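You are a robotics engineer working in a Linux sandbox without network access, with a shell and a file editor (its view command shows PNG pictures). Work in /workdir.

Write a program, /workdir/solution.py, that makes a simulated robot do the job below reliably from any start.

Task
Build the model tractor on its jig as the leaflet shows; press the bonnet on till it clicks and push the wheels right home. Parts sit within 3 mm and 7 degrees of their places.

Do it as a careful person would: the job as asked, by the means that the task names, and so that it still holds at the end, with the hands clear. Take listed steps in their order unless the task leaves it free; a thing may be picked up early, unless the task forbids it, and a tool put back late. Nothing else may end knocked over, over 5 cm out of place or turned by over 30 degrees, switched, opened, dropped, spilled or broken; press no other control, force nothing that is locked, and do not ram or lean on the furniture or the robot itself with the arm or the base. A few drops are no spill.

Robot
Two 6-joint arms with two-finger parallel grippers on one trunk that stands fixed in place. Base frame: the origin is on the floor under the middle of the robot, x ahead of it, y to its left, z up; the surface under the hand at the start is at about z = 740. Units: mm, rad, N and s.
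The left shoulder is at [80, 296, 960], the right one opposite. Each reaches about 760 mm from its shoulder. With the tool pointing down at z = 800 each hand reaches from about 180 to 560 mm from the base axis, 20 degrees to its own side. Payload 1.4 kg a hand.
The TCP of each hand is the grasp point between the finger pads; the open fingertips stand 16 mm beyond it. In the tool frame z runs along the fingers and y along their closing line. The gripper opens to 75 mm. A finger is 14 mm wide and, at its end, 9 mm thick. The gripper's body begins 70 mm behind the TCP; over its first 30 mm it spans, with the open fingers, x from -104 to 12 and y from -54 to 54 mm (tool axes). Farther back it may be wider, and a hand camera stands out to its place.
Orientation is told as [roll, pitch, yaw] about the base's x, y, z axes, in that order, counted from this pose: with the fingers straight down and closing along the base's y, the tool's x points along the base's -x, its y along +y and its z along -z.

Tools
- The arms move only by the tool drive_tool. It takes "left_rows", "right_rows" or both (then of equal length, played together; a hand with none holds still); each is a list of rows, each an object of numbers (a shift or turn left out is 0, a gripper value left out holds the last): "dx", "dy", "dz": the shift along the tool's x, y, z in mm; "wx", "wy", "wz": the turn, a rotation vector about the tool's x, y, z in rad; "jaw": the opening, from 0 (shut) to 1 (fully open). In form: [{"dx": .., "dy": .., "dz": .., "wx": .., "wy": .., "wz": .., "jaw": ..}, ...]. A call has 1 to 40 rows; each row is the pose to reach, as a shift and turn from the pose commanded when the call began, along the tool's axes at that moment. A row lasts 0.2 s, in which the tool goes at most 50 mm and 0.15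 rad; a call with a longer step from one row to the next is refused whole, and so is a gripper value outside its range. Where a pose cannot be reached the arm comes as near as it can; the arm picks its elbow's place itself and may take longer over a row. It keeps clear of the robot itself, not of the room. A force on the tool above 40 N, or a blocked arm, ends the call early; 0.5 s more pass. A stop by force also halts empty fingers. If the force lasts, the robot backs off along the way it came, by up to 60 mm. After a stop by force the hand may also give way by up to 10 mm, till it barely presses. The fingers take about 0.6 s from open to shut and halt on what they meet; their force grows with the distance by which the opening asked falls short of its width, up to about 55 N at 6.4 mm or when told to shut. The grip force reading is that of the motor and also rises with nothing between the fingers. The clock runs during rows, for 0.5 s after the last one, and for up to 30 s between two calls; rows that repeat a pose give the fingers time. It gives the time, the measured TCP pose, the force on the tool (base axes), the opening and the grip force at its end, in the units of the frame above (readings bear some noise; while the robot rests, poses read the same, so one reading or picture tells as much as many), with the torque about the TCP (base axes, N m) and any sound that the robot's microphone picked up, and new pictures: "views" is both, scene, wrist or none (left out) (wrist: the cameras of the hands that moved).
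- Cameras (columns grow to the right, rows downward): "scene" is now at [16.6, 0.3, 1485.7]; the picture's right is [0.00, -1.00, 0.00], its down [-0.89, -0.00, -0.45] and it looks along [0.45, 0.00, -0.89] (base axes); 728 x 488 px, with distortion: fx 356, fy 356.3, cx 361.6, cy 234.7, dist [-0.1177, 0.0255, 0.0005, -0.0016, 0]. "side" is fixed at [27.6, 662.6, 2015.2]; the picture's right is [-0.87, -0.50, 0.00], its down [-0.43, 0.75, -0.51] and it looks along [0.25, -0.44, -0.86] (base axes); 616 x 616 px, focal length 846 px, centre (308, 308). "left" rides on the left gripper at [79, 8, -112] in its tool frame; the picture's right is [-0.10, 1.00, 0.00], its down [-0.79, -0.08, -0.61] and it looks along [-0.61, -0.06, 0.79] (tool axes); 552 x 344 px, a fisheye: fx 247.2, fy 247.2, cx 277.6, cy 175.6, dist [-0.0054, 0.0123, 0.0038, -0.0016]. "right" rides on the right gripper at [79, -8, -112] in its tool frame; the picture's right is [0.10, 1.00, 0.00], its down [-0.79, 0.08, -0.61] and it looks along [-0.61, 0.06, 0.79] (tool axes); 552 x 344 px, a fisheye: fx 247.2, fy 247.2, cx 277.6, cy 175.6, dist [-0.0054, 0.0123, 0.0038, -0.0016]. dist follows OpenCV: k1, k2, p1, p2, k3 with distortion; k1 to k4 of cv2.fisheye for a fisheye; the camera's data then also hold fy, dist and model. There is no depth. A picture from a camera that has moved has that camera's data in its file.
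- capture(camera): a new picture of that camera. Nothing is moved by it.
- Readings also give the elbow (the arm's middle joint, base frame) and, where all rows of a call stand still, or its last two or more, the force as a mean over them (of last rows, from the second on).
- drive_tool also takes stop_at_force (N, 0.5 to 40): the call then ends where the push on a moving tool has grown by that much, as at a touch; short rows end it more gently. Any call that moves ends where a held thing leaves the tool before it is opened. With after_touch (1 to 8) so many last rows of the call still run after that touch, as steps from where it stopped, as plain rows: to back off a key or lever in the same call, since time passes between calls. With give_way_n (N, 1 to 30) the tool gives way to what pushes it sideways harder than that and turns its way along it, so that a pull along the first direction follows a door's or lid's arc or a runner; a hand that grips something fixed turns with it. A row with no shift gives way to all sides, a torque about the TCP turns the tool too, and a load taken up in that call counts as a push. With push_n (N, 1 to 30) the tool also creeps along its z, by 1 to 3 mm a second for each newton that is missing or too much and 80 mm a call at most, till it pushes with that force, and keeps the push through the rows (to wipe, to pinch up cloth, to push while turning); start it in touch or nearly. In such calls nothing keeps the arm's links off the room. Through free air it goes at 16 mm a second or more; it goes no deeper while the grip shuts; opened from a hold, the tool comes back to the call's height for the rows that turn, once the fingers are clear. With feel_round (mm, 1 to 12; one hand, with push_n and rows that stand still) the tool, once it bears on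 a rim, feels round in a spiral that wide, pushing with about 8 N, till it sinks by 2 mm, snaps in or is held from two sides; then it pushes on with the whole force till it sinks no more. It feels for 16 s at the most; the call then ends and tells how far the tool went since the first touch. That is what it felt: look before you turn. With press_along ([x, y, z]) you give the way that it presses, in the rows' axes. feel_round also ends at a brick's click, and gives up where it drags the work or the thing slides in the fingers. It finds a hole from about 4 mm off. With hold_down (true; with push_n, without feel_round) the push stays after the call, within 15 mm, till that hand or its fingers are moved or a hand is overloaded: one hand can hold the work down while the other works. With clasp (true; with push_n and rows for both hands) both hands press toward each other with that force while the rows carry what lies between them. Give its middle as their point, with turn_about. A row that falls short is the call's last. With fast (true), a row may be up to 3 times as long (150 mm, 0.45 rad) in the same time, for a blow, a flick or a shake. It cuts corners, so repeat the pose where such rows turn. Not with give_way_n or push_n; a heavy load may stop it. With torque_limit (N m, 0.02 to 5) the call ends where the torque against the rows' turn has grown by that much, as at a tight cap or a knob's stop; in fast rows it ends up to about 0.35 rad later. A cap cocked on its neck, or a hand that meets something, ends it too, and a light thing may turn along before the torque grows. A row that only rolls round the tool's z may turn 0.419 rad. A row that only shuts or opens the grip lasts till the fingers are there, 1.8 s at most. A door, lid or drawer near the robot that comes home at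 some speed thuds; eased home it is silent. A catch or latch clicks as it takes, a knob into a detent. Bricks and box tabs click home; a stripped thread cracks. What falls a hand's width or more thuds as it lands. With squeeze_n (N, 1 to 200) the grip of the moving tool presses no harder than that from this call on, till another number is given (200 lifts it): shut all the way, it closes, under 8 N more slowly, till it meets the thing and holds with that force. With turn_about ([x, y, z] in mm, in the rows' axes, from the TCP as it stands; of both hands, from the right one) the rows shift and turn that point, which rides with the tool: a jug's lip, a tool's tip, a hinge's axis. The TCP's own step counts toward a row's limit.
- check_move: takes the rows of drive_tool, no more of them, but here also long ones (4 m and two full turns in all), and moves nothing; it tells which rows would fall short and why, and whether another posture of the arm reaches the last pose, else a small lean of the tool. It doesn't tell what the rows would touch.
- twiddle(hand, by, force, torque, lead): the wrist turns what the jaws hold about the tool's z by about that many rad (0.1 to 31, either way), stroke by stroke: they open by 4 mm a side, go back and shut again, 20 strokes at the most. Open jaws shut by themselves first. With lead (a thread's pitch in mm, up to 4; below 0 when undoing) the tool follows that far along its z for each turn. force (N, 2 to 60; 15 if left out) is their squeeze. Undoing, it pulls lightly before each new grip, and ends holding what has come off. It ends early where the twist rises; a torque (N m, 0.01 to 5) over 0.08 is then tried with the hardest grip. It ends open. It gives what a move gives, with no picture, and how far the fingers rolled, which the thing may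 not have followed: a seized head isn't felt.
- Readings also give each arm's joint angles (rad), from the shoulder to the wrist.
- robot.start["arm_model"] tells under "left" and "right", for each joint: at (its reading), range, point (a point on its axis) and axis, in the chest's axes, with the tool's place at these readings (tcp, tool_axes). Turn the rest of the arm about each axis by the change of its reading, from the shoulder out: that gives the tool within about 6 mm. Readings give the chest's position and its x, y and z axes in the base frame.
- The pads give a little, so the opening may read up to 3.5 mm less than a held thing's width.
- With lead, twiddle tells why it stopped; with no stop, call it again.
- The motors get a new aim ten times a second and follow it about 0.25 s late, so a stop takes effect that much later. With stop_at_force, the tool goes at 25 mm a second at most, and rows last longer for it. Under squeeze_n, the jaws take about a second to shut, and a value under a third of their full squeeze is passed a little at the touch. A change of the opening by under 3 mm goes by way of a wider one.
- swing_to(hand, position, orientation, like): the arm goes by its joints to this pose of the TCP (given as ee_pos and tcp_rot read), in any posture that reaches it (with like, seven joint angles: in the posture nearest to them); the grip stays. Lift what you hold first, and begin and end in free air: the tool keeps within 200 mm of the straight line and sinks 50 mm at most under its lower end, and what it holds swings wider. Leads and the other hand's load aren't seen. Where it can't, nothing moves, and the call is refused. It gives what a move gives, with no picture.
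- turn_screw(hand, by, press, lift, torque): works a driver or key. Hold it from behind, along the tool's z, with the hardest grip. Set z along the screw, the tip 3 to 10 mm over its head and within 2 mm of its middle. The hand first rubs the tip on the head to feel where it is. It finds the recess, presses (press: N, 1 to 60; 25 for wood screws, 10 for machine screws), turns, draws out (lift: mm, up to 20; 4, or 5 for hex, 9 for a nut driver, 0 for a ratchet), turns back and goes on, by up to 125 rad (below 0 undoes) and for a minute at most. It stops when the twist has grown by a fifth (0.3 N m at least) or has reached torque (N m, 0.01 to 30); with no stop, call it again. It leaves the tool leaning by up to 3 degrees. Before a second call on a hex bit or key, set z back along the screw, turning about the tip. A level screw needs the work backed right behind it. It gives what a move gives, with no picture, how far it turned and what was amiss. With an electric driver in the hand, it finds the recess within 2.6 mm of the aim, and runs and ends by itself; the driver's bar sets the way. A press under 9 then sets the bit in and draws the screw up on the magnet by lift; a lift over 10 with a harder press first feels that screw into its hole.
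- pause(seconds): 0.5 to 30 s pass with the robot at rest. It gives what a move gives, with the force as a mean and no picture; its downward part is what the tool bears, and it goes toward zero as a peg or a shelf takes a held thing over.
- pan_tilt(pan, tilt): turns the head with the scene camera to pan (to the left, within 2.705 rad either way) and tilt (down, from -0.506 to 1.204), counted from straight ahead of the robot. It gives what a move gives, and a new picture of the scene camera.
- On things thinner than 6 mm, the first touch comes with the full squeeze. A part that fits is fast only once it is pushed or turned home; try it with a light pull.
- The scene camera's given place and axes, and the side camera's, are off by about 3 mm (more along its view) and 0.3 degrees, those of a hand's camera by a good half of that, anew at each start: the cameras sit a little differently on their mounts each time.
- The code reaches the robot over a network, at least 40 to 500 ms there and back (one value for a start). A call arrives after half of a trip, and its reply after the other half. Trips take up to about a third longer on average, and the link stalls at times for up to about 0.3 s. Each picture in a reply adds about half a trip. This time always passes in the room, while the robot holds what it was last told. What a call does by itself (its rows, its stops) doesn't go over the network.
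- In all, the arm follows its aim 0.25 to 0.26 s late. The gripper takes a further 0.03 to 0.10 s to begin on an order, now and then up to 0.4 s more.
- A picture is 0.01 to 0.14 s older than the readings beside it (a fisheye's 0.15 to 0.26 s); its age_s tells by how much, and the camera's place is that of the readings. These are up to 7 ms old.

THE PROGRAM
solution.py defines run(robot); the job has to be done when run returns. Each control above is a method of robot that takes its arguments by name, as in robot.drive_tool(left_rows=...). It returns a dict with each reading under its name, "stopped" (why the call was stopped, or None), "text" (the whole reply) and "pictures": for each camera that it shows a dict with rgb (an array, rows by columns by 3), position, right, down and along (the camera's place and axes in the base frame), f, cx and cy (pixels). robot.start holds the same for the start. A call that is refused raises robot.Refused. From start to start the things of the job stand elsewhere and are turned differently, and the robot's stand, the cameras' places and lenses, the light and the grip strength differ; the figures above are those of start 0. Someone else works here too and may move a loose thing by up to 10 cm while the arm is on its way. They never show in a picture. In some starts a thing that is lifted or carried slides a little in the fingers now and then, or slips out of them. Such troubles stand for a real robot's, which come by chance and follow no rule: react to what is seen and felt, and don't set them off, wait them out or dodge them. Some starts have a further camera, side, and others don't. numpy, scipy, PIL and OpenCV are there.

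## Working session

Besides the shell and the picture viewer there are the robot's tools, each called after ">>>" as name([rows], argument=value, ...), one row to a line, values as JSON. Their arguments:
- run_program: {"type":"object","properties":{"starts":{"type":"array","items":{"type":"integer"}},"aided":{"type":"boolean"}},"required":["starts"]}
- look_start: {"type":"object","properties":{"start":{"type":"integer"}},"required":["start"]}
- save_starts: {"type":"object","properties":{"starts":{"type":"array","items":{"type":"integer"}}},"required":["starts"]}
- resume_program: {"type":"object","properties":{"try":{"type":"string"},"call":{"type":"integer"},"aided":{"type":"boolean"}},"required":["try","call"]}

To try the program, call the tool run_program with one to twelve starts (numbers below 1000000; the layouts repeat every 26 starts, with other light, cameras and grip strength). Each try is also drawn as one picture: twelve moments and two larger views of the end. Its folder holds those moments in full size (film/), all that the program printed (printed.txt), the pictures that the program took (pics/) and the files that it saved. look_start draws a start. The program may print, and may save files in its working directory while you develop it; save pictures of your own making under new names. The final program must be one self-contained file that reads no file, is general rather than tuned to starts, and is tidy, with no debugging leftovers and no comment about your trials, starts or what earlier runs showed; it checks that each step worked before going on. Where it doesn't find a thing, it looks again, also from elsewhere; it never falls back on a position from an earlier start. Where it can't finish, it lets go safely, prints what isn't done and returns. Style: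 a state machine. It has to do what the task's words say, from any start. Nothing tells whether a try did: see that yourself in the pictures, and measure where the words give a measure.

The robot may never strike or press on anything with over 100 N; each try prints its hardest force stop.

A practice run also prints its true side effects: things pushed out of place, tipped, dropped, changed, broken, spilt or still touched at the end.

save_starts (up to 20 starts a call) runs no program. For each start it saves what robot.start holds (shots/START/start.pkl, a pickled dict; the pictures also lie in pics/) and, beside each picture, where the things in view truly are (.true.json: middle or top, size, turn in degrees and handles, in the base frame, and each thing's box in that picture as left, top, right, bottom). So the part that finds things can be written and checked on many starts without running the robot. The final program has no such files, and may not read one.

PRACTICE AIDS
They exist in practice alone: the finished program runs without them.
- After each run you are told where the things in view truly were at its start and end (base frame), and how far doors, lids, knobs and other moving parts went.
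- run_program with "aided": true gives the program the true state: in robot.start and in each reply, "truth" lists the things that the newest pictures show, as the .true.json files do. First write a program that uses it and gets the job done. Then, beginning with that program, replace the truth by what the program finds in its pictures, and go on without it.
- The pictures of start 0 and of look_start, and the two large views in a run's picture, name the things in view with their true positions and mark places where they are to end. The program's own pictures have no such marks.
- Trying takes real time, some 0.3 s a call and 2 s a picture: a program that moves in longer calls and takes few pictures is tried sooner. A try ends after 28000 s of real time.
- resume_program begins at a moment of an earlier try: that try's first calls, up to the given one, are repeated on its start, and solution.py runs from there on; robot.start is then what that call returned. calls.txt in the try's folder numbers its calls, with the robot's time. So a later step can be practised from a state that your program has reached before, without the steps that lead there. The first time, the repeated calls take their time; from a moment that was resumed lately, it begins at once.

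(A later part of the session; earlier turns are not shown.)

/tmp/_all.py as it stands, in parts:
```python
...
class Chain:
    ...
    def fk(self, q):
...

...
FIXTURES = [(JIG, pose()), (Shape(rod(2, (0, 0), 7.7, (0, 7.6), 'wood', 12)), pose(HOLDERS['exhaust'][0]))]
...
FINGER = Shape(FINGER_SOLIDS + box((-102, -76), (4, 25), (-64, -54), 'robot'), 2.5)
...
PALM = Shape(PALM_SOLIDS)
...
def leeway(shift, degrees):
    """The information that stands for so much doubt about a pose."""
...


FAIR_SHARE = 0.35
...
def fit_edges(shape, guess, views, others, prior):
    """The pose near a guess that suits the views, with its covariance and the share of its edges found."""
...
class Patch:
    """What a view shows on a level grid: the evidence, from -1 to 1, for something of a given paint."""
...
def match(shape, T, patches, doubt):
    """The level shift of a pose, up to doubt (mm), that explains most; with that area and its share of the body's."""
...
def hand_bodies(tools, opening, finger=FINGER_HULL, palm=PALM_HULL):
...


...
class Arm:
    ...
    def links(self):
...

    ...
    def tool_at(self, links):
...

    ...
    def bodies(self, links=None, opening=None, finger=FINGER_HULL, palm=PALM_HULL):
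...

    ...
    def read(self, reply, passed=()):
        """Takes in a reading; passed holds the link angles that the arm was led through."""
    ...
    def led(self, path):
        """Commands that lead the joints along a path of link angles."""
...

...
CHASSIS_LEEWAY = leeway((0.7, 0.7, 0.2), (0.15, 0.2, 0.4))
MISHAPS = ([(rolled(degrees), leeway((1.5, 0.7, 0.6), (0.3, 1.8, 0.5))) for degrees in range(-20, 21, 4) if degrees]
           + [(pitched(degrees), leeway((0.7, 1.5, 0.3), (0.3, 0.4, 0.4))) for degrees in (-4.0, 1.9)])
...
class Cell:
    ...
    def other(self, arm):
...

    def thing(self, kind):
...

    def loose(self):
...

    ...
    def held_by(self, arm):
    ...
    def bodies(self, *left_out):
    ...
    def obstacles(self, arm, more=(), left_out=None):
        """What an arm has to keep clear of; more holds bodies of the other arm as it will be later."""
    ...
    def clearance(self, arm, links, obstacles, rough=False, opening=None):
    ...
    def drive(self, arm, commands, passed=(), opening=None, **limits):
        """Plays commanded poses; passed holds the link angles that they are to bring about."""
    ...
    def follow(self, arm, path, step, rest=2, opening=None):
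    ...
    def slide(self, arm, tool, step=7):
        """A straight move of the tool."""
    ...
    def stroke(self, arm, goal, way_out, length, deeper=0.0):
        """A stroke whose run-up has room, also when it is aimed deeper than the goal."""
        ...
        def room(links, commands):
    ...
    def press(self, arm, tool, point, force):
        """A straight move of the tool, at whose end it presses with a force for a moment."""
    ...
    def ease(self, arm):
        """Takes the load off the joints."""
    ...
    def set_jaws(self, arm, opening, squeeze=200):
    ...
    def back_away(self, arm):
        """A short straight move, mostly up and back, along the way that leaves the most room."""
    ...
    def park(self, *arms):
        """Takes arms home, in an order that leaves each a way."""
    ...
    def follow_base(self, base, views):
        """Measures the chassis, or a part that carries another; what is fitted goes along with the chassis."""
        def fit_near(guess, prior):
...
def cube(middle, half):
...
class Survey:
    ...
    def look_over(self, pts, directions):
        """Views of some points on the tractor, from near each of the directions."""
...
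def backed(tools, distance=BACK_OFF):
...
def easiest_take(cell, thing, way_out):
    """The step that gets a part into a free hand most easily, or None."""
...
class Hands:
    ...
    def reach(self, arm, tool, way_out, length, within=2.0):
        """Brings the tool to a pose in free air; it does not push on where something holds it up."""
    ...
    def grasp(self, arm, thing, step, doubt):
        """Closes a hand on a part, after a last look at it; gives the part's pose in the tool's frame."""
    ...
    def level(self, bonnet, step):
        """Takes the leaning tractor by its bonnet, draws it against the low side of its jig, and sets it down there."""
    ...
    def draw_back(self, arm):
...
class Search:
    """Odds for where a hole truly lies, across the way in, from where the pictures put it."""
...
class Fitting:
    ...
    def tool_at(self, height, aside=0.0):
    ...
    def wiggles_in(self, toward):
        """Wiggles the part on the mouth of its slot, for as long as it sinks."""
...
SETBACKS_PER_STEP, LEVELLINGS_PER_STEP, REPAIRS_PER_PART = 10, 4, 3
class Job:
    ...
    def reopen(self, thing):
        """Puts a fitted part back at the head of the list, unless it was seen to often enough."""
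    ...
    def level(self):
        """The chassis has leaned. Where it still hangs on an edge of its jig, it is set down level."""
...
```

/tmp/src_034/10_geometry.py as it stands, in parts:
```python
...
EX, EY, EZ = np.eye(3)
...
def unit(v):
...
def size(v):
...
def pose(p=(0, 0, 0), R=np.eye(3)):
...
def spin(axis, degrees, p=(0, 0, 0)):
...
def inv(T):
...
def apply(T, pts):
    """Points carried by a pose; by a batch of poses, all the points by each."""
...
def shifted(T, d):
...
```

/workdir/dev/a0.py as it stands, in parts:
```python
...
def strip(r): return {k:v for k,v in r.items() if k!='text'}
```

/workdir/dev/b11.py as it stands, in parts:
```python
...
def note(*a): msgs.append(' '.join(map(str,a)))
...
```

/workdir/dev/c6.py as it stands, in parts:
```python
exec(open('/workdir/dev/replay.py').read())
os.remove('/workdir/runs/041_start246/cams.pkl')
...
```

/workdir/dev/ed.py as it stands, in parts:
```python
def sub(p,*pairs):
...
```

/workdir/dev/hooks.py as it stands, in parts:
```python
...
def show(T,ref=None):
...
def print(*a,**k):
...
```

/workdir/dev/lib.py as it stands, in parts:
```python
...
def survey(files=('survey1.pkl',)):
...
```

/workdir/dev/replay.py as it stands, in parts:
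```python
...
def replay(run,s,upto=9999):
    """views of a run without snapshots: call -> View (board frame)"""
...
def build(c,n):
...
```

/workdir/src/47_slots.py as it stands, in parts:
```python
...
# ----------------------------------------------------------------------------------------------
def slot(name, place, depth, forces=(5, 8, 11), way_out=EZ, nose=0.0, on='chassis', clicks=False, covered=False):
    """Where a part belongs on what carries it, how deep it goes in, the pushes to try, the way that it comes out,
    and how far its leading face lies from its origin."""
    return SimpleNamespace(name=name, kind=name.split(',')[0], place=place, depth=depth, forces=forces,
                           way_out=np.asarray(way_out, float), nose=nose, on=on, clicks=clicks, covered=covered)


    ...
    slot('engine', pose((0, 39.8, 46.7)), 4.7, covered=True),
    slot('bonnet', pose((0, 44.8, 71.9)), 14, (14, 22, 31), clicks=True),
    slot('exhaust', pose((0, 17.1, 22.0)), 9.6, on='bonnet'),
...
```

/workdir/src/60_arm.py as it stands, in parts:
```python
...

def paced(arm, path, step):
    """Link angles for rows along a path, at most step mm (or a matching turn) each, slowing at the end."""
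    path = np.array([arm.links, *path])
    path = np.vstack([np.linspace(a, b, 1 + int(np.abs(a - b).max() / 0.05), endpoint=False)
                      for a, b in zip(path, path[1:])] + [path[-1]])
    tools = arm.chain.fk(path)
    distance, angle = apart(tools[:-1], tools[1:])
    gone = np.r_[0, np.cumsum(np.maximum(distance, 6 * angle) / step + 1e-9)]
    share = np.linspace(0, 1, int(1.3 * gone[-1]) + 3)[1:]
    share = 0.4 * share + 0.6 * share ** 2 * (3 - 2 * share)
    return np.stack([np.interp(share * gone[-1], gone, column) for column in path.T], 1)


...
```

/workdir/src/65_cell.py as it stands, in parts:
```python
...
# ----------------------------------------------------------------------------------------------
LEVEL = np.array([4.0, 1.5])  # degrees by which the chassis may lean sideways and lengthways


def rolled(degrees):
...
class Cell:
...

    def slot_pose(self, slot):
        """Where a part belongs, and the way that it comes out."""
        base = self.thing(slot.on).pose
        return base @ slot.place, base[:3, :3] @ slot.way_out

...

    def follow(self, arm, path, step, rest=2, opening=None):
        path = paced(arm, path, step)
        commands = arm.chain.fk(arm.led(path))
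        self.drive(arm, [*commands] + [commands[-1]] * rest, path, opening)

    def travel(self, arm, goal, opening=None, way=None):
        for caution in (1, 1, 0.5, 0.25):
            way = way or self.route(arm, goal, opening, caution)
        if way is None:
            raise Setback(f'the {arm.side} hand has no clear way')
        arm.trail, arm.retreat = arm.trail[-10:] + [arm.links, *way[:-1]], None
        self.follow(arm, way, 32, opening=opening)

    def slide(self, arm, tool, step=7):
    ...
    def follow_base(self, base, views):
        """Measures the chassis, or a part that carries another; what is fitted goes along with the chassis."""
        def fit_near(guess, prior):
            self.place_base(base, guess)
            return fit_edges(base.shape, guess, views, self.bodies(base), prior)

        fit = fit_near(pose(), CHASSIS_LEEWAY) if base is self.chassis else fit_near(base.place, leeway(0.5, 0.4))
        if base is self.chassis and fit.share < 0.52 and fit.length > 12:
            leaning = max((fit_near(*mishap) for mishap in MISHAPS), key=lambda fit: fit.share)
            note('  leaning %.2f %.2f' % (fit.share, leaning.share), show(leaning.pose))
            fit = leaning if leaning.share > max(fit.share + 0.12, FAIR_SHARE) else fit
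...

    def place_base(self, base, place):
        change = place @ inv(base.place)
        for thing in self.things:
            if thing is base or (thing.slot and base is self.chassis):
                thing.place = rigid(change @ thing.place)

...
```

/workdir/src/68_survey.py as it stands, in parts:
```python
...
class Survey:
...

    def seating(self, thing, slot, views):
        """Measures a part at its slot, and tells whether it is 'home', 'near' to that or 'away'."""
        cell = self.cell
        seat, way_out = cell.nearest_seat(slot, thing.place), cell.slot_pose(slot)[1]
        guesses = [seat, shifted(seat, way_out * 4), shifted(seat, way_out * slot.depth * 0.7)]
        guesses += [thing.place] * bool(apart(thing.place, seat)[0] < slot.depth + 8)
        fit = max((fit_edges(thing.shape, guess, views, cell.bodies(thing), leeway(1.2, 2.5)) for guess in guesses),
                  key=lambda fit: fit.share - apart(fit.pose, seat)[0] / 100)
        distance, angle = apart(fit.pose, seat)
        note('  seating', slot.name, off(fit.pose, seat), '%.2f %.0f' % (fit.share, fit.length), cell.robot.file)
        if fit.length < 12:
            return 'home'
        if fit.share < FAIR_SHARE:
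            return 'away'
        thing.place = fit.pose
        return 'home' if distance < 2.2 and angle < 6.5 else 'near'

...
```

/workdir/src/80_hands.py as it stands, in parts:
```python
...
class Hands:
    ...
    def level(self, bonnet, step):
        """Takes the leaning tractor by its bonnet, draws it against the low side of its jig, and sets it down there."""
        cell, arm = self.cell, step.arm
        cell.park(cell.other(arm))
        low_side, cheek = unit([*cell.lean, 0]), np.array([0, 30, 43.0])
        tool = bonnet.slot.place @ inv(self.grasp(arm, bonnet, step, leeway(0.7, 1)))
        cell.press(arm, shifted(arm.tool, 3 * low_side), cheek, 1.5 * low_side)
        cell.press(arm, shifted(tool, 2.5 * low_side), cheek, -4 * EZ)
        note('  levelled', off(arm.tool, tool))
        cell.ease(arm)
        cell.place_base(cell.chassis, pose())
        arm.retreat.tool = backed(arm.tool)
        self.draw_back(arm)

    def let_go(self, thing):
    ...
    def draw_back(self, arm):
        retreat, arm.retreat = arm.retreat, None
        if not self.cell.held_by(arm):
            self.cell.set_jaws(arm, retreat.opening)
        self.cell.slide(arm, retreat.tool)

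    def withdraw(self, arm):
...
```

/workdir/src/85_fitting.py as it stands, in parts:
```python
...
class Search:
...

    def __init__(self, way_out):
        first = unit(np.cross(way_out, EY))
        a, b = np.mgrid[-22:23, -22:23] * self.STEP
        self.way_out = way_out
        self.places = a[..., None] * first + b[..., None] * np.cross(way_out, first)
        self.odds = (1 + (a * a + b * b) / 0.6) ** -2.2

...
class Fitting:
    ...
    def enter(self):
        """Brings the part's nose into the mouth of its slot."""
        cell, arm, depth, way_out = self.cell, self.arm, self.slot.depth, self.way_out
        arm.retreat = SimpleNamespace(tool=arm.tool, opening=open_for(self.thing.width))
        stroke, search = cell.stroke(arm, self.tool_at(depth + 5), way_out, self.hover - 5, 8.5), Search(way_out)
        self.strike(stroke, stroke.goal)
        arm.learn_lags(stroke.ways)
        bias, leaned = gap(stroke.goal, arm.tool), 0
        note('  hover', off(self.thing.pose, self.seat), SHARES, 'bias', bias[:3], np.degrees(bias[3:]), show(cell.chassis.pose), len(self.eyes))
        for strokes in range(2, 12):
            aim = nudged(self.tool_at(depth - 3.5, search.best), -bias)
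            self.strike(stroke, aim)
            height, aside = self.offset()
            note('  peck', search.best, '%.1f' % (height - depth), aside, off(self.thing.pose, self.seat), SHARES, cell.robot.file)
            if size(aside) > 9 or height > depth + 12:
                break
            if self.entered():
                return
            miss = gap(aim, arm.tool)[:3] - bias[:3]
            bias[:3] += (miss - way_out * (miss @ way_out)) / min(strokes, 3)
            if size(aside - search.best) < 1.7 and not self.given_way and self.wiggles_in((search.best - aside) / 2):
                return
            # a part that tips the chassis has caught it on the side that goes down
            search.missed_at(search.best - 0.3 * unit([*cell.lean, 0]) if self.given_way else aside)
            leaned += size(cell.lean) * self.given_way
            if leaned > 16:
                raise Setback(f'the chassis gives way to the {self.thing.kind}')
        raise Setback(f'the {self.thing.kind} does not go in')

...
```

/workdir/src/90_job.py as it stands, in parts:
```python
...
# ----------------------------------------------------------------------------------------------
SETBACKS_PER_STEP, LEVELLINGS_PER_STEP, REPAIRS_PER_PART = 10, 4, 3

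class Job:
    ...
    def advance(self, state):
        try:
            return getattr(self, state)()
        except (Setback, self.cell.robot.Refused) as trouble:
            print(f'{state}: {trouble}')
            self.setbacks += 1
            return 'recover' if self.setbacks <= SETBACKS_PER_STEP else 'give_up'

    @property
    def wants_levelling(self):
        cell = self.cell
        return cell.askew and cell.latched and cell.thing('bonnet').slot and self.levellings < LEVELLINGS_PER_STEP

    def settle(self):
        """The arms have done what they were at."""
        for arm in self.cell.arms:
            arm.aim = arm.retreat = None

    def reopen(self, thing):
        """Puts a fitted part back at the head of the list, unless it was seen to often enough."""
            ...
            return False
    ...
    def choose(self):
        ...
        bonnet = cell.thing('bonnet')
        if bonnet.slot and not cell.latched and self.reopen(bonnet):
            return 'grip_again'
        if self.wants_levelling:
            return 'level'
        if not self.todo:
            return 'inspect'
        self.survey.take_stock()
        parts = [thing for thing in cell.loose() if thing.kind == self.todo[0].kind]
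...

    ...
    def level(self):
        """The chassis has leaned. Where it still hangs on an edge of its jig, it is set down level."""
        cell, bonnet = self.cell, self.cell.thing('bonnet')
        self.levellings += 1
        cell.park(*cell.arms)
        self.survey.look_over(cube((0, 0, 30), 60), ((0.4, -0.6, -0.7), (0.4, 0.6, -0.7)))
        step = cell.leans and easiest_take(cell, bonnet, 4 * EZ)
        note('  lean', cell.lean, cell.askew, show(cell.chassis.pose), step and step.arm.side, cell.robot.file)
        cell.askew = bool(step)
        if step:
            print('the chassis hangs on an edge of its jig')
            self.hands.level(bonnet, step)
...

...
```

```bash
cd /workdir && python3 - <<'EOF'
import glob,re,collections,numpy as np
D=collections.defaultdict(list)
for f in glob.glob('runs/03[7-9]*/log.txt')+glob.glob('runs/040*/log.txt'):
    for l in open(f):
        m=re.match(r'\[(\d+)\] (\w+) (.*)',l)
        if m: name=m[2]+' '+m[3]
        if l.startswith('  leaves'): D[name].append(float(l.split('[')[1].strip(']\n').split()[-1]))
for k,v in sorted(D.items()): v=np.array(v); print(k,len(v),'<3:',(v<3).sum(),'<6:',(v<6).sum(),'<10:',(v<10).sum())
EOF
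sed -n 1,78p src/45_models.py; cat dev/x_drop.py
```

```text
put_down bonnet 4 <3: 0 <6: 0 <10: 0
put_down engine 2 <3: 0 <6: 0 <10: 0
put_down mudguard, left 16 <3: 0 <6: 0 <10: 0
put_down mudguard, right 3 <3: 0 <6: 0 <10: 0
put_down radiator 1 <3: 0 <6: 0 <10: 0
put_down rear wheel, left 1 <3: 0 <6: 0 <10: 0
put_down seat 13 <3: 0 <6: 0 <10: 0
recover bonnet 1 <3: 0 <6: 0 <10: 0
release bonnet 41 <3: 0 <6: 0 <10: 0
release engine 40 <3: 0 <6: 0 <10: 0
release exhaust 39 <3: 0 <6: 0 <10: 0
release front wheel, left 37 <3: 0 <6: 0 <10: 0
release front wheel, right 36 <3: 0 <6: 2 <10: 3
release mudguard, left 37 <3: 0 <6: 0 <10: 1
release mudguard, right 39 <3: 0 <6: 0 <10: 0
release radiator 40 <3: 0 <6: 0 <10: 0
release rear wheel, left 34 <3: 0 <6: 0 <10: 0
release rear wheel, right 37 <3: 0 <6: 0 <10: 0
release seat 39 <3: 0 <6: 0 <10: 0
release steering wheel 39 <3: 0 <6: 0 <10: 0
# ----------------------------------------------------------------------------------------------
# Models (mm). The chassis lies in the board frame; each part has its axes as on the tractor.
# ----------------------------------------------------------------------------------------------
TABLE_Z, TABLE_FRONT, SIDE_WALL = -10.0, -174.0, -660.0
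MIRROR_Y = np.diag([1.0, -1.0, 1.0, 1.0])

CHASSIS = Shape(
    box(pm(14.9), (10.2, 93.7), (38.4, 45.4), 'grey') + box(pm(14.8), (-75.6, 10.2), (38.4, 63.3), 'grey')
    + box(pm(14.85), (-0.6, 8.7), (63.3, 85.6), 'grey') + box(pm(33.7), pm(4.7, 70.05), (27.6, 37.4), 'grey')
    + pocket(0, 80.9, 12.9, 7.0, 1.5, (45.4, 51.5), 'grey') + pocket(0, 39.8, 12.1, 25.2, 1.5, (45.4, 50.6), 'grey')
    + pocket(0, -56, 7.8, 7.8, 1.6, (63.3, 72.6), 'grey') + box(pm(6.8), (-93.9, -75.6), (39.5, 42.7), 'black')
    + rod(2, (0, -16), 4.7, (63.3, 93.7), 'black', 12) + rod(2, (0, -16), 2.8, (93.7, 105.2), 'black', 12)
    + both_sides(box((14.8, 35.7), pm(11.6, -55), (41.7, 58.4), 'grey')
                 + pocket(28, -55, 2.45, 9.5, 2.2, (58.4, 68.6), 'grey')
                 + box((14.8, 31.8), (-42.6, -4.1), (41.5, 43.5), 'black')
                 + rod(0, (-55, 49.7), 3.5, (35.7, 60), 'steel', 12)
                 + rod(0, (70, 31.7), 2.4, (33.7, 50.1), 'steel', 12)), 2.5)
JIG = Shape(box(pm(11.9), (94.7, 100.8), (0, 43.8), 'wood') + box(pm(14), (44.1, 58), (0, 38), 'wood')
            + box(pm(14), (-70, -50), (0, 38), 'wood')
            + both_sides(box((15.5, 20.9), (44.1, 58), (0, 43.7), 'wood')
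                         + box((15.5, 20.9), (-1.8, 7.9), (0, 43.6), 'wood')
                         + box((8.1, 17.8), (-82.9, -76.6), (0, 47.8), 'wood')), 3)
HOLDERS = {'exhaust': [(55, 160, 0)], 'front wheel': [(135, -135, 24.2), (135, -230, 24.2)],
           'rear wheel': [(-80, -190, 41), (20, -250, 41)]}
FIXTURES = [(JIG, pose()), (Shape(rod(2, (0, 0), 7.7, (0, 7.6), 'wood', 12)), pose(HOLDERS['exhaust'][0]))]
FIXTURES += [(Shape(pocket(0, 0, *half, 4, (0, height), 'wood')), pose((x, y, 0)))
             for half, height, places in (((2.7, 9.8), 8, [(145, 110, 0), (145, 5, 0)]),
                                          ((7.5, 16), 5.5, HOLDERS['front wheel']),
                                          ((12, 27.5), 6, HOLDERS['rear wheel'])) for x, y, _ in places]


def bonnet_solids():
    roof = [(s * x, z) for x, z in ((18.1, 15.7), (15.4, 19.3), (9, 21.6), (3, 22.3)) for s in (-1, 1)]
    top = [(x, y, z) for x, z in roof for y in (-45.9, 42.3)] + [(x, 46.1, 9.9 + 0.37 * z) for x, z in roof]
    top += [(x, y, 14.7) for x in pm(18.1) for y in (-45.9, 46.1)]
    return ([(np.array(top), 'red')] + both_sides(box((16.4, 18.1), (-45.9, 46.1), (0, 14.7), 'red'))
            + box(pm(16.4), (44.1, 46.1), (4.2, 14.7), 'red') + rod(2, (0, -28.8), 3.2, (21.5, 23.7), 'steel', 12)
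            + rod(2, (0, 17.1), 6.4, (21.5, 31.6), 'black', 16) + rod(2, (0, 17.1), 3.3, (30, 31.62), 'hole', 12))


def steering_solids():
    a, b = np.arange(21) * np.pi / 10, (np.arange(6) + 0.5) * np.pi / 3
    r, z = 15.3 + 1.6 * np.cos(b), 9.7 + 1.6 * np.sin(b)
    spoke = box(pm(1.3), (-14.2, -6), (9, 10.4), 'steel')
    return (rod(2, (0, 0), 6.3, (0, 11.75), 'black', 16) + rod(2, (0, 0), 3.3, (-0.02, 11.77), 'hole', 12)
            + loft([np.stack([r * np.cos(t), r * np.sin(t), z], 1) for t in a], 'black')
            + [solid for k in (0, 120, 240) for solid in moved(spoke, spin(EZ, k))])


def mudguard_solids():
    def arc(radius):
        a = np.linspace(-0.7, 0.7, 9)
        return np.stack([radius * np.sin(a), radius * np.cos(a) - 9], 1)

    roof = [[(x, *p) for x in (-1.8, 16.6) for p in pair] for pair in zip(arc(47.3), arc(49.55))]
    return (box(pm(1.85), pm(8.85), (0, 10.4), 'red') + loft(roof, 'red')
            + prism(0, [(-11.9, 10.4), (11.9, 10.4), *arc(48.5)], pm(1.75), 'red'))


def wheel_solids(radius, half, rim, boss, boss_half, bore):
    return (rod(0, (0, 0), radius, pm(half), 'black', 28) + rod(0, (0, 0), rim, pm(half + 0.2), 'cream', 24)
            + rod(0, (0, 0), boss, pm(boss_half), 'cream', 12) + rod(0, (0, 0), bore, pm(boss_half + 0.02), 'hole', 12))


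SHAPES = {
    'chassis': CHASSIS,
    'radiator': Shape(box(pm(11.9), pm(5.85), (0, 39.4), 'black') + box(pm(10.4), pm(5.87), (7, 38), 'grille')),
    'engine': Shape(box(pm(10.9), pm(23.8), (0, 21.2), 'green') + box(pm(7.7), pm(21), (21.2, 30.2), 'steel')
                    + [solid for y in (-15, -5, 5, 15) for solid in rod(0, (y, 15), 2, pm(10.92), 'black', 8)]),
    'bonnet': Shape(bonnet_solids(), 2),
    'exhaust': Shape(rod(2, (0, 0), 2.75, (0, 9.7), 'black', 12) + rod(2, (0, 0), 5.8, (9.7, 33.4), 'steel', 16)
                     + rod(2, (0, 0), 2.35, (33.4, 51.7), 'black', 12), 1.2),
    'seat': Shape(box(pm(6.85), pm(6.85), (0, 15.3), 'black') + box(pm(13.55), (-12.3, 11.7), (15.3, 18.3), 'yellow')
                  + prism(0, [(-13.7, 18.3), (-9.4, 18.3), (-14.5, 36.5), (-9.4, 36.7)], pm(13.3), 'yellow')),
    'steering wheel': Shape(steering_solids()),
    'mudguard': Shape(mudguard_solids()),
    'front wheel': Shape(wheel_solids(23.5, 5.75, 15.3, 7.3, 6.45, 3.1)),
    'rear wheel': Shape(wheel_solids(41.35, 10.05, 26.7, 7.5, 10.9, 4.1), 2.5),
class Clumsy(Spy):
    """Practice only: lets a carried part go now and then, to try the recovery."""
    def drive_tool(self,**k):
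        call=Spy.__getattr__(self,'drive_tool'); job=self.__dict__.get('job')
        side='left' if 'left_rows' in k else 'right'; rows=k[side+'_rows']
        arm=job and next(a for a in job.cell.arms if a.side==side); held=job and job.cell.held_by(arm)
        if not held or arm.retreat or len(rows)<12 or self.drops>=4 or held.kind=='rear wheel' and self.__dict__.get('rear') or self.rng.random()>0.16: return call(**k)
        self.drops+=1; n=int(self.rng.integers(5,len(rows)-2)); rows=[dict(r) for r in rows[:n]]
        self.rear=self.__dict__.get('rear') or held.kind=='rear wheel'
        rows[n-2]['jaw']=min(1.0,(arm.opening+20)/75); call(**{side+'_rows':rows})
        r=dict(call(**{side+'_rows':[{'jaw':0.0}]})); note('  DROPPED',held.kind,'from',apply(inv(job.cell.board),r[side+'_ee_pos']))
        r['stopped']=f'stopped in row {n} ({side} hand): the held thing left the tool'
        return r
def run(robot):
    spy=Clumsy(robot); spy.drops=0; spy.rng=np.random.default_rng(start_number()); job=Job(spy); spy.job=job
    drive_job(job,'set_up',spy)
```

```bash
cd /workdir && cp -r src dev/src_v1 && cat > /tmp/e1.py <<'EOF'
exec(open('/workdir/dev/ed.py').read())
sub('47_',
("""def slot(name, place, depth, forces=(5, 8, 11), way_out=EZ, nose=0.0, on='chassis', clicks=False, covered=False):
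    \"\"\"Where a part belongs on what carries it, how deep it goes in, the pushes to try, the way that it comes out,
    and how far its leading face lies from its origin.\"\"\"
    return SimpleNamespace(name=name, kind=name.split(',')[0], place=place, depth=depth, forces=forces,
                           way_out=np.asarray(way_out, float), nose=nose, on=on, clicks=clicks, covered=covered)
""","""def slot(name, place, depth, forces=(5, 8, 11), way_out=EZ, nose=0.0, safe_side=0 * EX, on='chassis', clicks=False,
         covered=False):
    \"\"\"Where a part belongs on what carries it, how deep it goes in, the pushes to try, the way that it comes out,
    how far its leading face lies from its origin, and a shift toward where a miss does not tip the chassis.\"\"\"
    return SimpleNamespace(name=name, kind=name.split(',')[0], place=place, depth=depth, forces=forces, way_out=way_out,
                           nose=nose, safe_side=safe_side, on=on, clicks=clicks, covered=covered)
"""),
("14, (14, 22, 31), clicks=True)","14, (14, 22, 31), safe_side=0.5 * EX, clicks=True)"))
sub('85_',
("def __init__(self, way_out):\n        first","def __init__(self, way_out, middle):\n        first"),
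("self.places = a[..., None] * first","self.places = middle + a[..., None] * first"),
("""        stroke, search = cell.stroke(arm, self.tool_at(depth + 5), way_out, self.hover - 5, 8.5), Search(way_out)
""","""        stroke = cell.stroke(arm, self.tool_at(depth + 5), way_out, self.hover - 5, 8.5)
        search = Search(way_out, self.slot.safe_side)
"""),
("""            if size(aside - search.best) < 1.7 and not self.given_way and self.wiggles_in((search.best - aside) / 2):
""","""            toward = search.best - aside
            steady = not self.given_way and toward @ self.slot.safe_side < 0.5
            if size(toward) < 1.7 and steady and self.wiggles_in(toward / 2):
"""))
sub('60_',
("""def paced(arm, path, step):
    \"\"\"Link angles for rows along a path, at most step mm (or a matching turn) each, slowing at the end.\"\"\"
    path = np.array([arm.links, *path])
    path = np.vstack([np.linspace(a, b, 1 + int(np.abs(a - b).max() / 0.05), endpoint=False)
                      for a, b in zip(path, path[1:])] + [path[-1]])
    tools = arm.chain.fk(path)
""","""def paced(arm, path, step, room=None):
    \"\"\"Link angles for rows along a path, at most step mm (or a matching turn) each; slower at the end, and where
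    room, a function of link angles, tells of little.\"\"\"
    path = np.array([arm.links, *path])
    path = np.vstack([np.linspace(a, b, 1 + int(np.abs(a - b).max() / 0.04), endpoint=False)
                      for a, b in zip(path, path[1:])] + [path[-1]])
    if room:
        step = np.clip(3 + 1.6 * np.convolve(room(path), (0.5, 0.5), 'valid'), 6, step)
    tools = arm.chain.fk(path)
"""))
sub('65_',
("""    def follow(self, arm, path, step, rest=2, opening=None):
        path = paced(arm, path, step)
        commands = arm.chain.fk(arm.led(path))
        self.drive(arm, [*commands] + [commands[-1]] * rest, path, opening)
""","""    def follow(self, arm, path, step, opening=None, room=None):
        path = paced(arm, path, step, room)
        commands = arm.chain.fk(arm.led(path))
        self.drive(arm, [*commands] + [commands[-1]] * 2, path, opening)
"""),
("        self.follow(arm, way, 32, opening=opening)\n","        self.follow(arm, way, 32, opening, partial(self.clearance, arm, obstacles=self.obstacles(arm), opening=opening))\n"),
("""    def slot_pose(self, slot):
""","""    @property
    def off_jig(self):
        return size((apply(self.chassis.pose, KEEL) - KEEL)[:, :2]).max() > 9

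    def slot_pose(self, slot):
"""),
("LEVEL = np.array([4.0, 1.5])  # degrees by which the chassis may lean sideways and lengthways\n",
 "LEVEL = np.array([4.0, 1.5])  # degrees by which the chassis may lean sideways and lengthways\nKEEL = np.array([(0, -76, 38.0), (0, 94, 38.0)])\n"))
sub('68_',
("""    def seating(self, thing, slot, views):
""","""    def find_tractor(self):
        \"\"\"Measures a tractor that has been disturbed. If it has left its jig, its bonnet gives it away.\"\"\"
        cell, bonnet = self.cell, self.cell.thing('bonnet')
        views = self.look_over(cube((0, 0, 30), 70), ((0.4, -0.6, -0.7), (0.4, 0.6, -0.7)))
        others = FIXTURES + [thing.body for thing in cell.loose() if thing.place is not None]
        raised = shifted(bonnet.slot.place, 6 * EZ)
        patches = [Patch(view, apply(raised, bonnet.shape.middle), 140, 2.0, others) for view in views]
        found = sorted((match(bonnet.shape, raised @ spin(EZ, yaw) @ spin(EY, roll), patches, 60)
                        for yaw, roll in product(range(-30, 31, 6), (-16, 0, 16))), key=lambda found: -found.area)
        guesses = [fit_edges(bonnet.shape, each.pose, views, others, leeway(3, (3, 7, 3))).pose @ inv(bonnet.slot.place)
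                   for each in found[:5]]
        fits = [cell.fit_base(cell.chassis, T, views, leeway(1.5, 1.5)) for T in (cell.chassis.pose, *guesses)]
        fit = max(fits, key=lambda fit: fit.share)
        note('  tractor', np.array([fit.share for fit in fits]) * 100, show(fit.pose))
        cell.place_base(cell.chassis, fit.pose if fit.share >= FAIR_SHARE else pose())

    def seating(self, thing, slot, views):
"""))
sub('65_',
("""        def fit_near(guess, prior):
            self.place_base(base, guess)
            return fit_edges(base.shape, guess, views, self.bodies(base), prior)

        fit = fit_near(pose(), CHASSIS_LEEWAY) if base is self.chassis else fit_near(base.place, leeway(0.5, 0.4))
        if base is self.chassis and fit.share < 0.52 and fit.length > 12:
            leaning = max((fit_near(*mishap) for mishap in MISHAPS), key=lambda fit: fit.share)
""","""        guess, prior = (pose(), CHASSIS_LEEWAY) if base is self.chassis else (base.place, leeway(0.5, 0.4))
        fit = self.fit_base(base, guess, views, prior)
        if base is self.chassis and fit.share < 0.52 and fit.length > 12:
            leaning = max((self.fit_base(base, T, views, prior) for T, prior in MISHAPS), key=lambda fit: fit.share)
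"""),
("""    def place_base(self, base, place):
""","""    def fit_base(self, base, guess, views, prior):
        self.place_base(base, guess)
        return fit_edges(base.shape, guess, views, self.bodies(base), prior)

    def place_base(self, base, place):
"""))
sub('80_',
("""        \"\"\"Takes the leaning tractor by its bonnet, draws it against the low side of its jig, and sets it down there.\"\"\"
        cell, arm = self.cell, step.arm
        cell.park(cell.other(arm))
        low_side, cheek = unit([*cell.lean, 0]), np.array([0, 30, 43.0])
        tool = bonnet.slot.place @ inv(self.grasp(arm, bonnet, step, leeway(0.7, 1)))
        cell.press(arm, shifted(arm.tool, 3 * low_side), cheek, 1.5 * low_side)
        cell.press(arm, shifted(tool, 2.5 * low_side), cheek, -4 * EZ)
        note('  levelled', off(arm.tool, tool))
        cell.ease(arm)
        cell.place_base(cell.chassis, pose())
        arm.retreat.tool = backed(arm.tool)
        self.draw_back(arm)
""","""        \"\"\"Takes the tractor by its bonnet, and sets it down on its jig. One that has left the jig is lifted back;
        one that only leans is drawn against the low side.\"\"\"
        cell, arm = self.cell, step.arm
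        cell.park(cell.other(arm))
        low_side, cheek, off_jig = unit([*cell.lean, 0]), np.array([0, 30, 43.0]), cell.off_jig
        tool = bonnet.slot.place @ inv(self.grasp(arm, bonnet, step, leeway(0.7, 1)))
        cell.place_base(cell.chassis, pose())
        if off_jig:
            cell.slide(arm, shifted(arm.tool, 14 * EZ), 4)
            cell.slide(arm, shifted(tool, 24 * EZ), 4)
            arm.retreat.tool = backed(tool)
            self.reach(arm, shifted(tool, 9 * EZ), EZ, 15, 1.0)
            cell.press(arm, shifted(arm.tool, -9 * EZ), cheek, -2 * EZ)
        else:
            cell.press(arm, shifted(arm.tool, 3 * low_side), cheek, 1.5 * low_side)
            cell.press(arm, shifted(tool, 2.5 * low_side), cheek, -4 * EZ)
        note('  levelled', off(arm.tool, tool))
        cell.ease(arm)
        arm.retreat.tool = backed(arm.tool)
        self.draw_back(arm)
"""),
("""        retreat, arm.retreat = arm.retreat, None
        if not self.cell.held_by(arm):
            self.cell.set_jaws(arm, retreat.opening)
        self.cell.slide(arm, retreat.tool)
""","""        cell, retreat, arm.retreat = self.cell, arm.retreat, None
        if not cell.held_by(arm):
            cell.set_jaws(arm, retreat.opening)
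        cell.slide(arm, retreat.tool)
        if cell.clearance(arm, arm.links[None], cell.obstacles(arm)) < 6:
            note('  tight')
            cell.back_away(arm)
"""))
sub('90_',
("return cell.askew and cell.latched and cell.thing","return cell.askew and cell.thing"),
("""        if bonnet.slot and not cell.latched and self.reopen(bonnet):
            return 'grip_again'
        if self.wants_levelling:
            return 'level'
""","""        if self.wants_levelling:
            return 'level'
        if bonnet.slot and not cell.latched and self.reopen(bonnet):
            return 'grip_again'
"""),
("""        \"\"\"The chassis has leaned. Where it still hangs on an edge of its jig, it is set down level.\"\"\"
""","""        \"\"\"The chassis has been disturbed. Where it has not settled on its jig again, it is put back.\"\"\"
"""),
("""        self.survey.look_over(cube((0, 0, 30), 60), ((0.4, -0.6, -0.7), (0.4, 0.6, -0.7)))
        step = cell.leans and easiest_take(cell, bonnet, 4 * EZ)
""","""        self.survey.find_tractor()
        step = (cell.leans or cell.off_jig) and easiest_take(cell, bonnet, 4 * EZ)
"""),
("print('the chassis hangs on an edge of its jig')","print('the chassis does not sit on its jig')"),
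("SETBACKS_PER_STEP, LEVELLINGS_PER_STEP, REPAIRS_PER_PART = 10, 4, 3","SETBACKS_PER_STEP, LEVELLINGS_PER_STEP, REPAIRS_PER_PART = 10, 6, 3"))
EOF
cat dev/ed.py; python3 /tmp/e1.py; grep -n "follow(" src/*.py; grep -n "^def unit" -A4 src/10_geometry.py; cat dev/lib.py | head -20
cat > dev/c8.py <<'EOF'
exec(open('/workdir/dev/replay.py').read())
for s,nb,pairs in ((246,8,None),(242,8,[(480,483),(505,508),(631,634),(715,718)])):
    c,V=replay('041',s); build(c,nb); sv=Survey(c)
    if not pairs:
        ns=[n for n in V if n>820]; pairs=[(a,b) for a,b in zip(ns,ns[1:]) if b-a<5 and V[a].side==V[b].side or b==a+1][:8]
    for g in pairs:
        vs=[V[n] for n in g]
        for v in vs: v.robot=hand_bodies(v.tool,50,FINGER,PALM)
        c.follow_base(c.chassis,vs); sv.look_over=lambda *a:vs; t=time.time(); sv.find_tractor()
        print(g,apply(c.thing('bonnet').pose,(0,0,16)),c.off_jig,c.leans,'%.1f s'%(time.time()-t))
EOF
OMP_NUM_THREADS=1 timeout 550 python3 -u dev/c8.py | cut -c1-200
```

```text
def sub(p,*pairs):
    import glob
    p=glob.glob('/workdir/src/'+p+'*')[0] if '/' not in p else p
    s=open(p).read()
    for a,b in pairs:
        assert s.count(a)==1,(p,a,s.count(a)); s=s.replace(a,b)
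    open(p,'w').write(s)
src/65_cell.py:193:    def follow(self, arm, path, step, opening=None, room=None):
src/65_cell.py:204:        self.follow(arm, way, 32, opening, partial(self.clearance, arm, obstacles=self.obstacles(arm), opening=opening))
src/65_cell.py:212:        self.follow(arm, links, step)
src/65_cell.py:257:        self.follow(arm, paths[np.exp(-room / 4).reshape(len(ways), -1).sum(1).argmin()], 7)
src/90_job.py:44:            cell.follow(arm, [arm.home], 32)
9:def unit(v):
10-    v = np.asarray(v, float)
11-    return v / (np.linalg.norm(v, axis=-1, keepdims=True) + 1e-12)
12-
13-
import glob, json, pickle, os, sys, time
_src = ''.join(open(f).read() + '\n\n' for f in sorted(glob.glob('/workdir/src/*.py')))
open('/tmp/_all.py','w').write(_src)
exec(compile(_src, '/tmp/_all.py', 'exec'))
sys.path.insert(0,'/workdir')
from mont import mont
norm=lambda v:float(np.linalg.norm(v))
np.set_printoptions(precision=2, suppress=True, linewidth=170)
def loadpic(f):
    f=f[:-4] if f.endswith('.png') else f
    d=json.load(open(f+'.json')); d['rgb']=cv2.imread(f+'.png')[:,:,::-1].copy()
    for k in ('position','right','down','along'): d[k]=np.array(d[k])
    return d
def campose(d):
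    R=np.stack([d['right'],d['down'],d['along']],1); u,s,vt=np.linalg.svd(R)
    return pose(d['position'],u@vt)
def save(f,rgb): cv2.imwrite(f,np.clip(rgb,0,255).astype(np.uint8)[:,:,::-1] if rgb.ndim==3 else np.clip(rgb,0,255).astype(np.uint8))
def truths(s):
    th={}
    for f in glob.glob(f'/workdir/shots/{s}/pics/*.true.json'):
  leaning 0.23 0.31 (9.8 0.5 4.4|-0.2 -8.2 0.1)
  tractor [31.7 22.3 20.5 19.2 18.3 21.1] (2.5 3.2 2.2|-0.1 1.4 0.4)
(826, 827) [ 0.  44.8 87.9] False False 0.6 s
  leaning 0.09 0.18 (18.7 0.5 6.7|-0.0 -16.9 -0.3)
  tractor [13.3 50.  50.1 50.  50.1 49.7] (19.6 2.2 6.4|0.8 -5.6 -10.9)
(834, 837) [19.4 45.7 94.9] True True 0.7 s
  leaning 0.17 0.20 (-0.5 -4.6 4.1|-4.0 -0.1 -0.3)
  tractor [17.5 42.3 47.4 21.  19.5 19. ] (19.5 2.3 6.2|0.7 -5.5 -10.8)
(837, 838) [19.4 46.  94.7] True True 0.7 s
  leaning 0.17 0.26 (11.4 -0.1 3.9|-0.0 -8.6 0.2)
  tractor [27.1 14.4 13.6 13.6 17.3 13.6] (1.2 2.6 2.7|2.9 2.3 0.6)
(850, 851) [ 0.  44.8 87.9] False False 0.6 s
  leaning 0.10 0.17 (18.5 0.6 7.6|-0.1 -17.4 0.0)
  tractor [10.5 53.7 53.7 53.4 53.3 53.5] (19.5 2.0 6.6|0.7 -5.6 -10.9)
(858, 861) [19.4 45.8 95. ] True True 0.7 s
  leaning 0.17 0.19 (-9.2 0.7 3.9|-0.3 11.7 0.0)
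  tractor [17.7 54.3 54.4 38.6 35.5 54.6] (19.8 2.0 6.4|0.6 -5.7 -10.8)
(861, 862) [19.4 46.  94.7] True True 0.7 s
  leaning 0.22 0.29 (10.7 0.2 4.2|-0.0 -8.2 0.2)
  tractor [28.6 24.3 26.5 25.8 24.9 28.9] (48.9 -16.5 6.1|-1.5 -5.9 21.7)
(873, 874) [ 0.  44.8 87.9] False False 0.6 s
  leaning 0.11 0.14 (-9.3 0.5 3.9|-0.1 11.5 -0.1)
  tractor [12.2 52.2 52.1 52.  52.2 52.4] (19.6 2.2 6.4|0.7 -5.6 -10.7)
(881, 884) [19.3 45.9 94.9] True True 0.8 s
  leaning 0.34 0.69 (-11.8 -0.2 4.4|-0.2 12.9 1.3)
  tractor [70.4 69.8 69.8 69.4 51.2 37.1] (-12.3 -0.9 5.5|-0.8 13.4 1.3)
(480, 483) [ 7.  45.4 90.4] False True 0.6 s
  leaning 0.34 0.67 (-11.4 0.2 4.1|-0.2 12.7 1.3)
  tractor [66.3 65.9 65.6 65.8 65.1 10.8] (-11.4 0.3 4.1|-0.1 12.7 1.5)
(505, 508) [ 6.7 45.6 89.9] False True 0.7 s
  leaning 0.25 0.60 (-10.9 -0.3 4.4|-0.3 13.0 1.2)
  tractor [60.6 35.9 14.3 14.8 35.8 14.3] (-11.4 -0.2 4.5|-0.3 13.2 1.6)
(631, 634) [ 7.5 45.3 90. ] False True 0.7 s
  leaning 0.28 0.61 (-14.3 0.1 5.2|-0.2 14.6 1.8)
  tractor [59.5 59.8 16.4 22.5 22.5 20.3] (-14.0 -0.3 5.1|-0.4 14.4 2.2)
(715, 718) [ 6.  45.5 90.1] False True 0.8 s
```

```bash
cd /workdir && ls && ls dev | head -100 && wc -l src/* && cat dev/mk.py && cat dev/x.py && cat dev/x_drop.py
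```

```text
dev
mont.py
pics
runs
shots
solution.py
src
start0
v
80_old.py
a0.py
a1.py
a10.py
a2.py
a3.py
a4.py
a5.py
a6.py
a7.py
a8.py
a9.py
b1.py
b10.py
b11.py
b2.py
b3.py
b4.py
b5.py
b6.py
b7.py
b8.py
b9.py
c1.py
c2.py
c3.py
c4.py
c5.py
c6.py
c7.py
c8.py
cams020.pkl
chassisP.pkl
colours.pkl
e1.py
e2.py
e3.py
e4.py
e5.py
e6.py
ed.py
final_v1.py
g1.py
g2.py
g3.py
g4.py
grip.pkl
hooks.py
lg.sh
lib.py
lint.py
loc.py
m_chassis.py
m_parts.py
mfit.py
mk.py
old_sight.py
p1.py
p1a.py
p2.py
p2a.py
p2b.py
partsP.pkl
pr.py
r1.py
r2.py
r3.py
r4.py
r5.py
r6.py
r7.py
r8.py
r9.py
rec_52.pkl
rec_64.pkl
replay.py
s1.py
s2.py
s3.py
s4.py
s5.py
s6.py
sm.py
src_v1
survey1.pkl
t.py
t1.py
t10.py
t11.py
t12.py
t13.py
t14.py
t15.py
t16.py
t17.py
t18.py
t19.py
t2.py
t20.py
t21.py
    17 src/00_head.py
   124 src/10_geometry.py
    80 src/20_kinematics.py
    73 src/25_calibration.py
   188 src/30_mat.py
   179 src/40_shape.py
    97 src/45_models.py
    24 src/47_slots.py
   148 src/50_sight.py
   193 src/52_search.py
   110 src/55_world.py
   188 src/60_arm.py
   379 src/65_cell.py
   202 src/68_survey.py
   378 src/70_plan.py
   223 src/80_hands.py
   164 src/85_fitting.py
   245 src/90_job.py
  3012 total
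"""usage: mk.py [exp.py]  -> writes solution.py from src/*.py (+ the experiment, which overrides run); without: strips the notes"""
import glob,sys,re
src='\n\n'.join(open(f).read().rstrip('\n')+'\n' for f in sorted(glob.glob('/workdir/src/*.py')))
if not sys.argv[1:]: src=re.sub(r'(?m)^ *note(_\w+)?\(.*\n','',src)
for f in sys.argv[1:]: src+='\n\n'+open(f).read()
compile(src,'solution.py','exec')
open('/workdir/solution.py','w').write(src); print(len(src.splitlines()),'lines')
def run(robot):
    spy=Spy(robot); job=Job(spy)
    drive_job(job,'set_up',spy)
    import resource; print('rss',resource.getrusage(resource.RUSAGE_SELF).ru_maxrss//1024,'cpu %.0f'%time.process_time())
class Clumsy(Spy):
    """Practice only: lets a carried part go now and then, to try the recovery."""
    def drive_tool(self,**k):
        call=Spy.__getattr__(self,'drive_tool'); job=self.__dict__.get('job')
        side='left' if 'left_rows' in k else 'right'; rows=k[side+'_rows']
        arm=job and next(a for a in job.cell.arms if a.side==side); held=job and job.cell.held_by(arm)
        if not held or arm.retreat or len(rows)<12 or self.drops>=4 or held.kind=='rear wheel' and self.__dict__.get('rear') or self.rng.random()>0.16: return call(**k)
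        self.drops+=1; n=int(self.rng.integers(5,len(rows)-2)); rows=[dict(r) for r in rows[:n]]
        self.rear=self.__dict__.get('rear') or held.kind=='rear wheel'
        rows[n-2]['jaw']=min(1.0,(arm.opening+20)/75); call(**{side+'_rows':rows})
        r=dict(call(**{side+'_rows':[{'jaw':0.0}]})); note('  DROPPED',held.kind,'from',apply(inv(job.cell.board),r[side+'_ee_pos']))
        r['stopped']=f'stopped in row {n} ({side} hand): the held thing left the tool'
        return r
def run(robot):
    spy=Clumsy(robot); spy.drops=0; spy.rng=np.random.default_rng(start_number()); job=Job(spy); spy.job=job
    drive_job(job,'set_up',spy)
```

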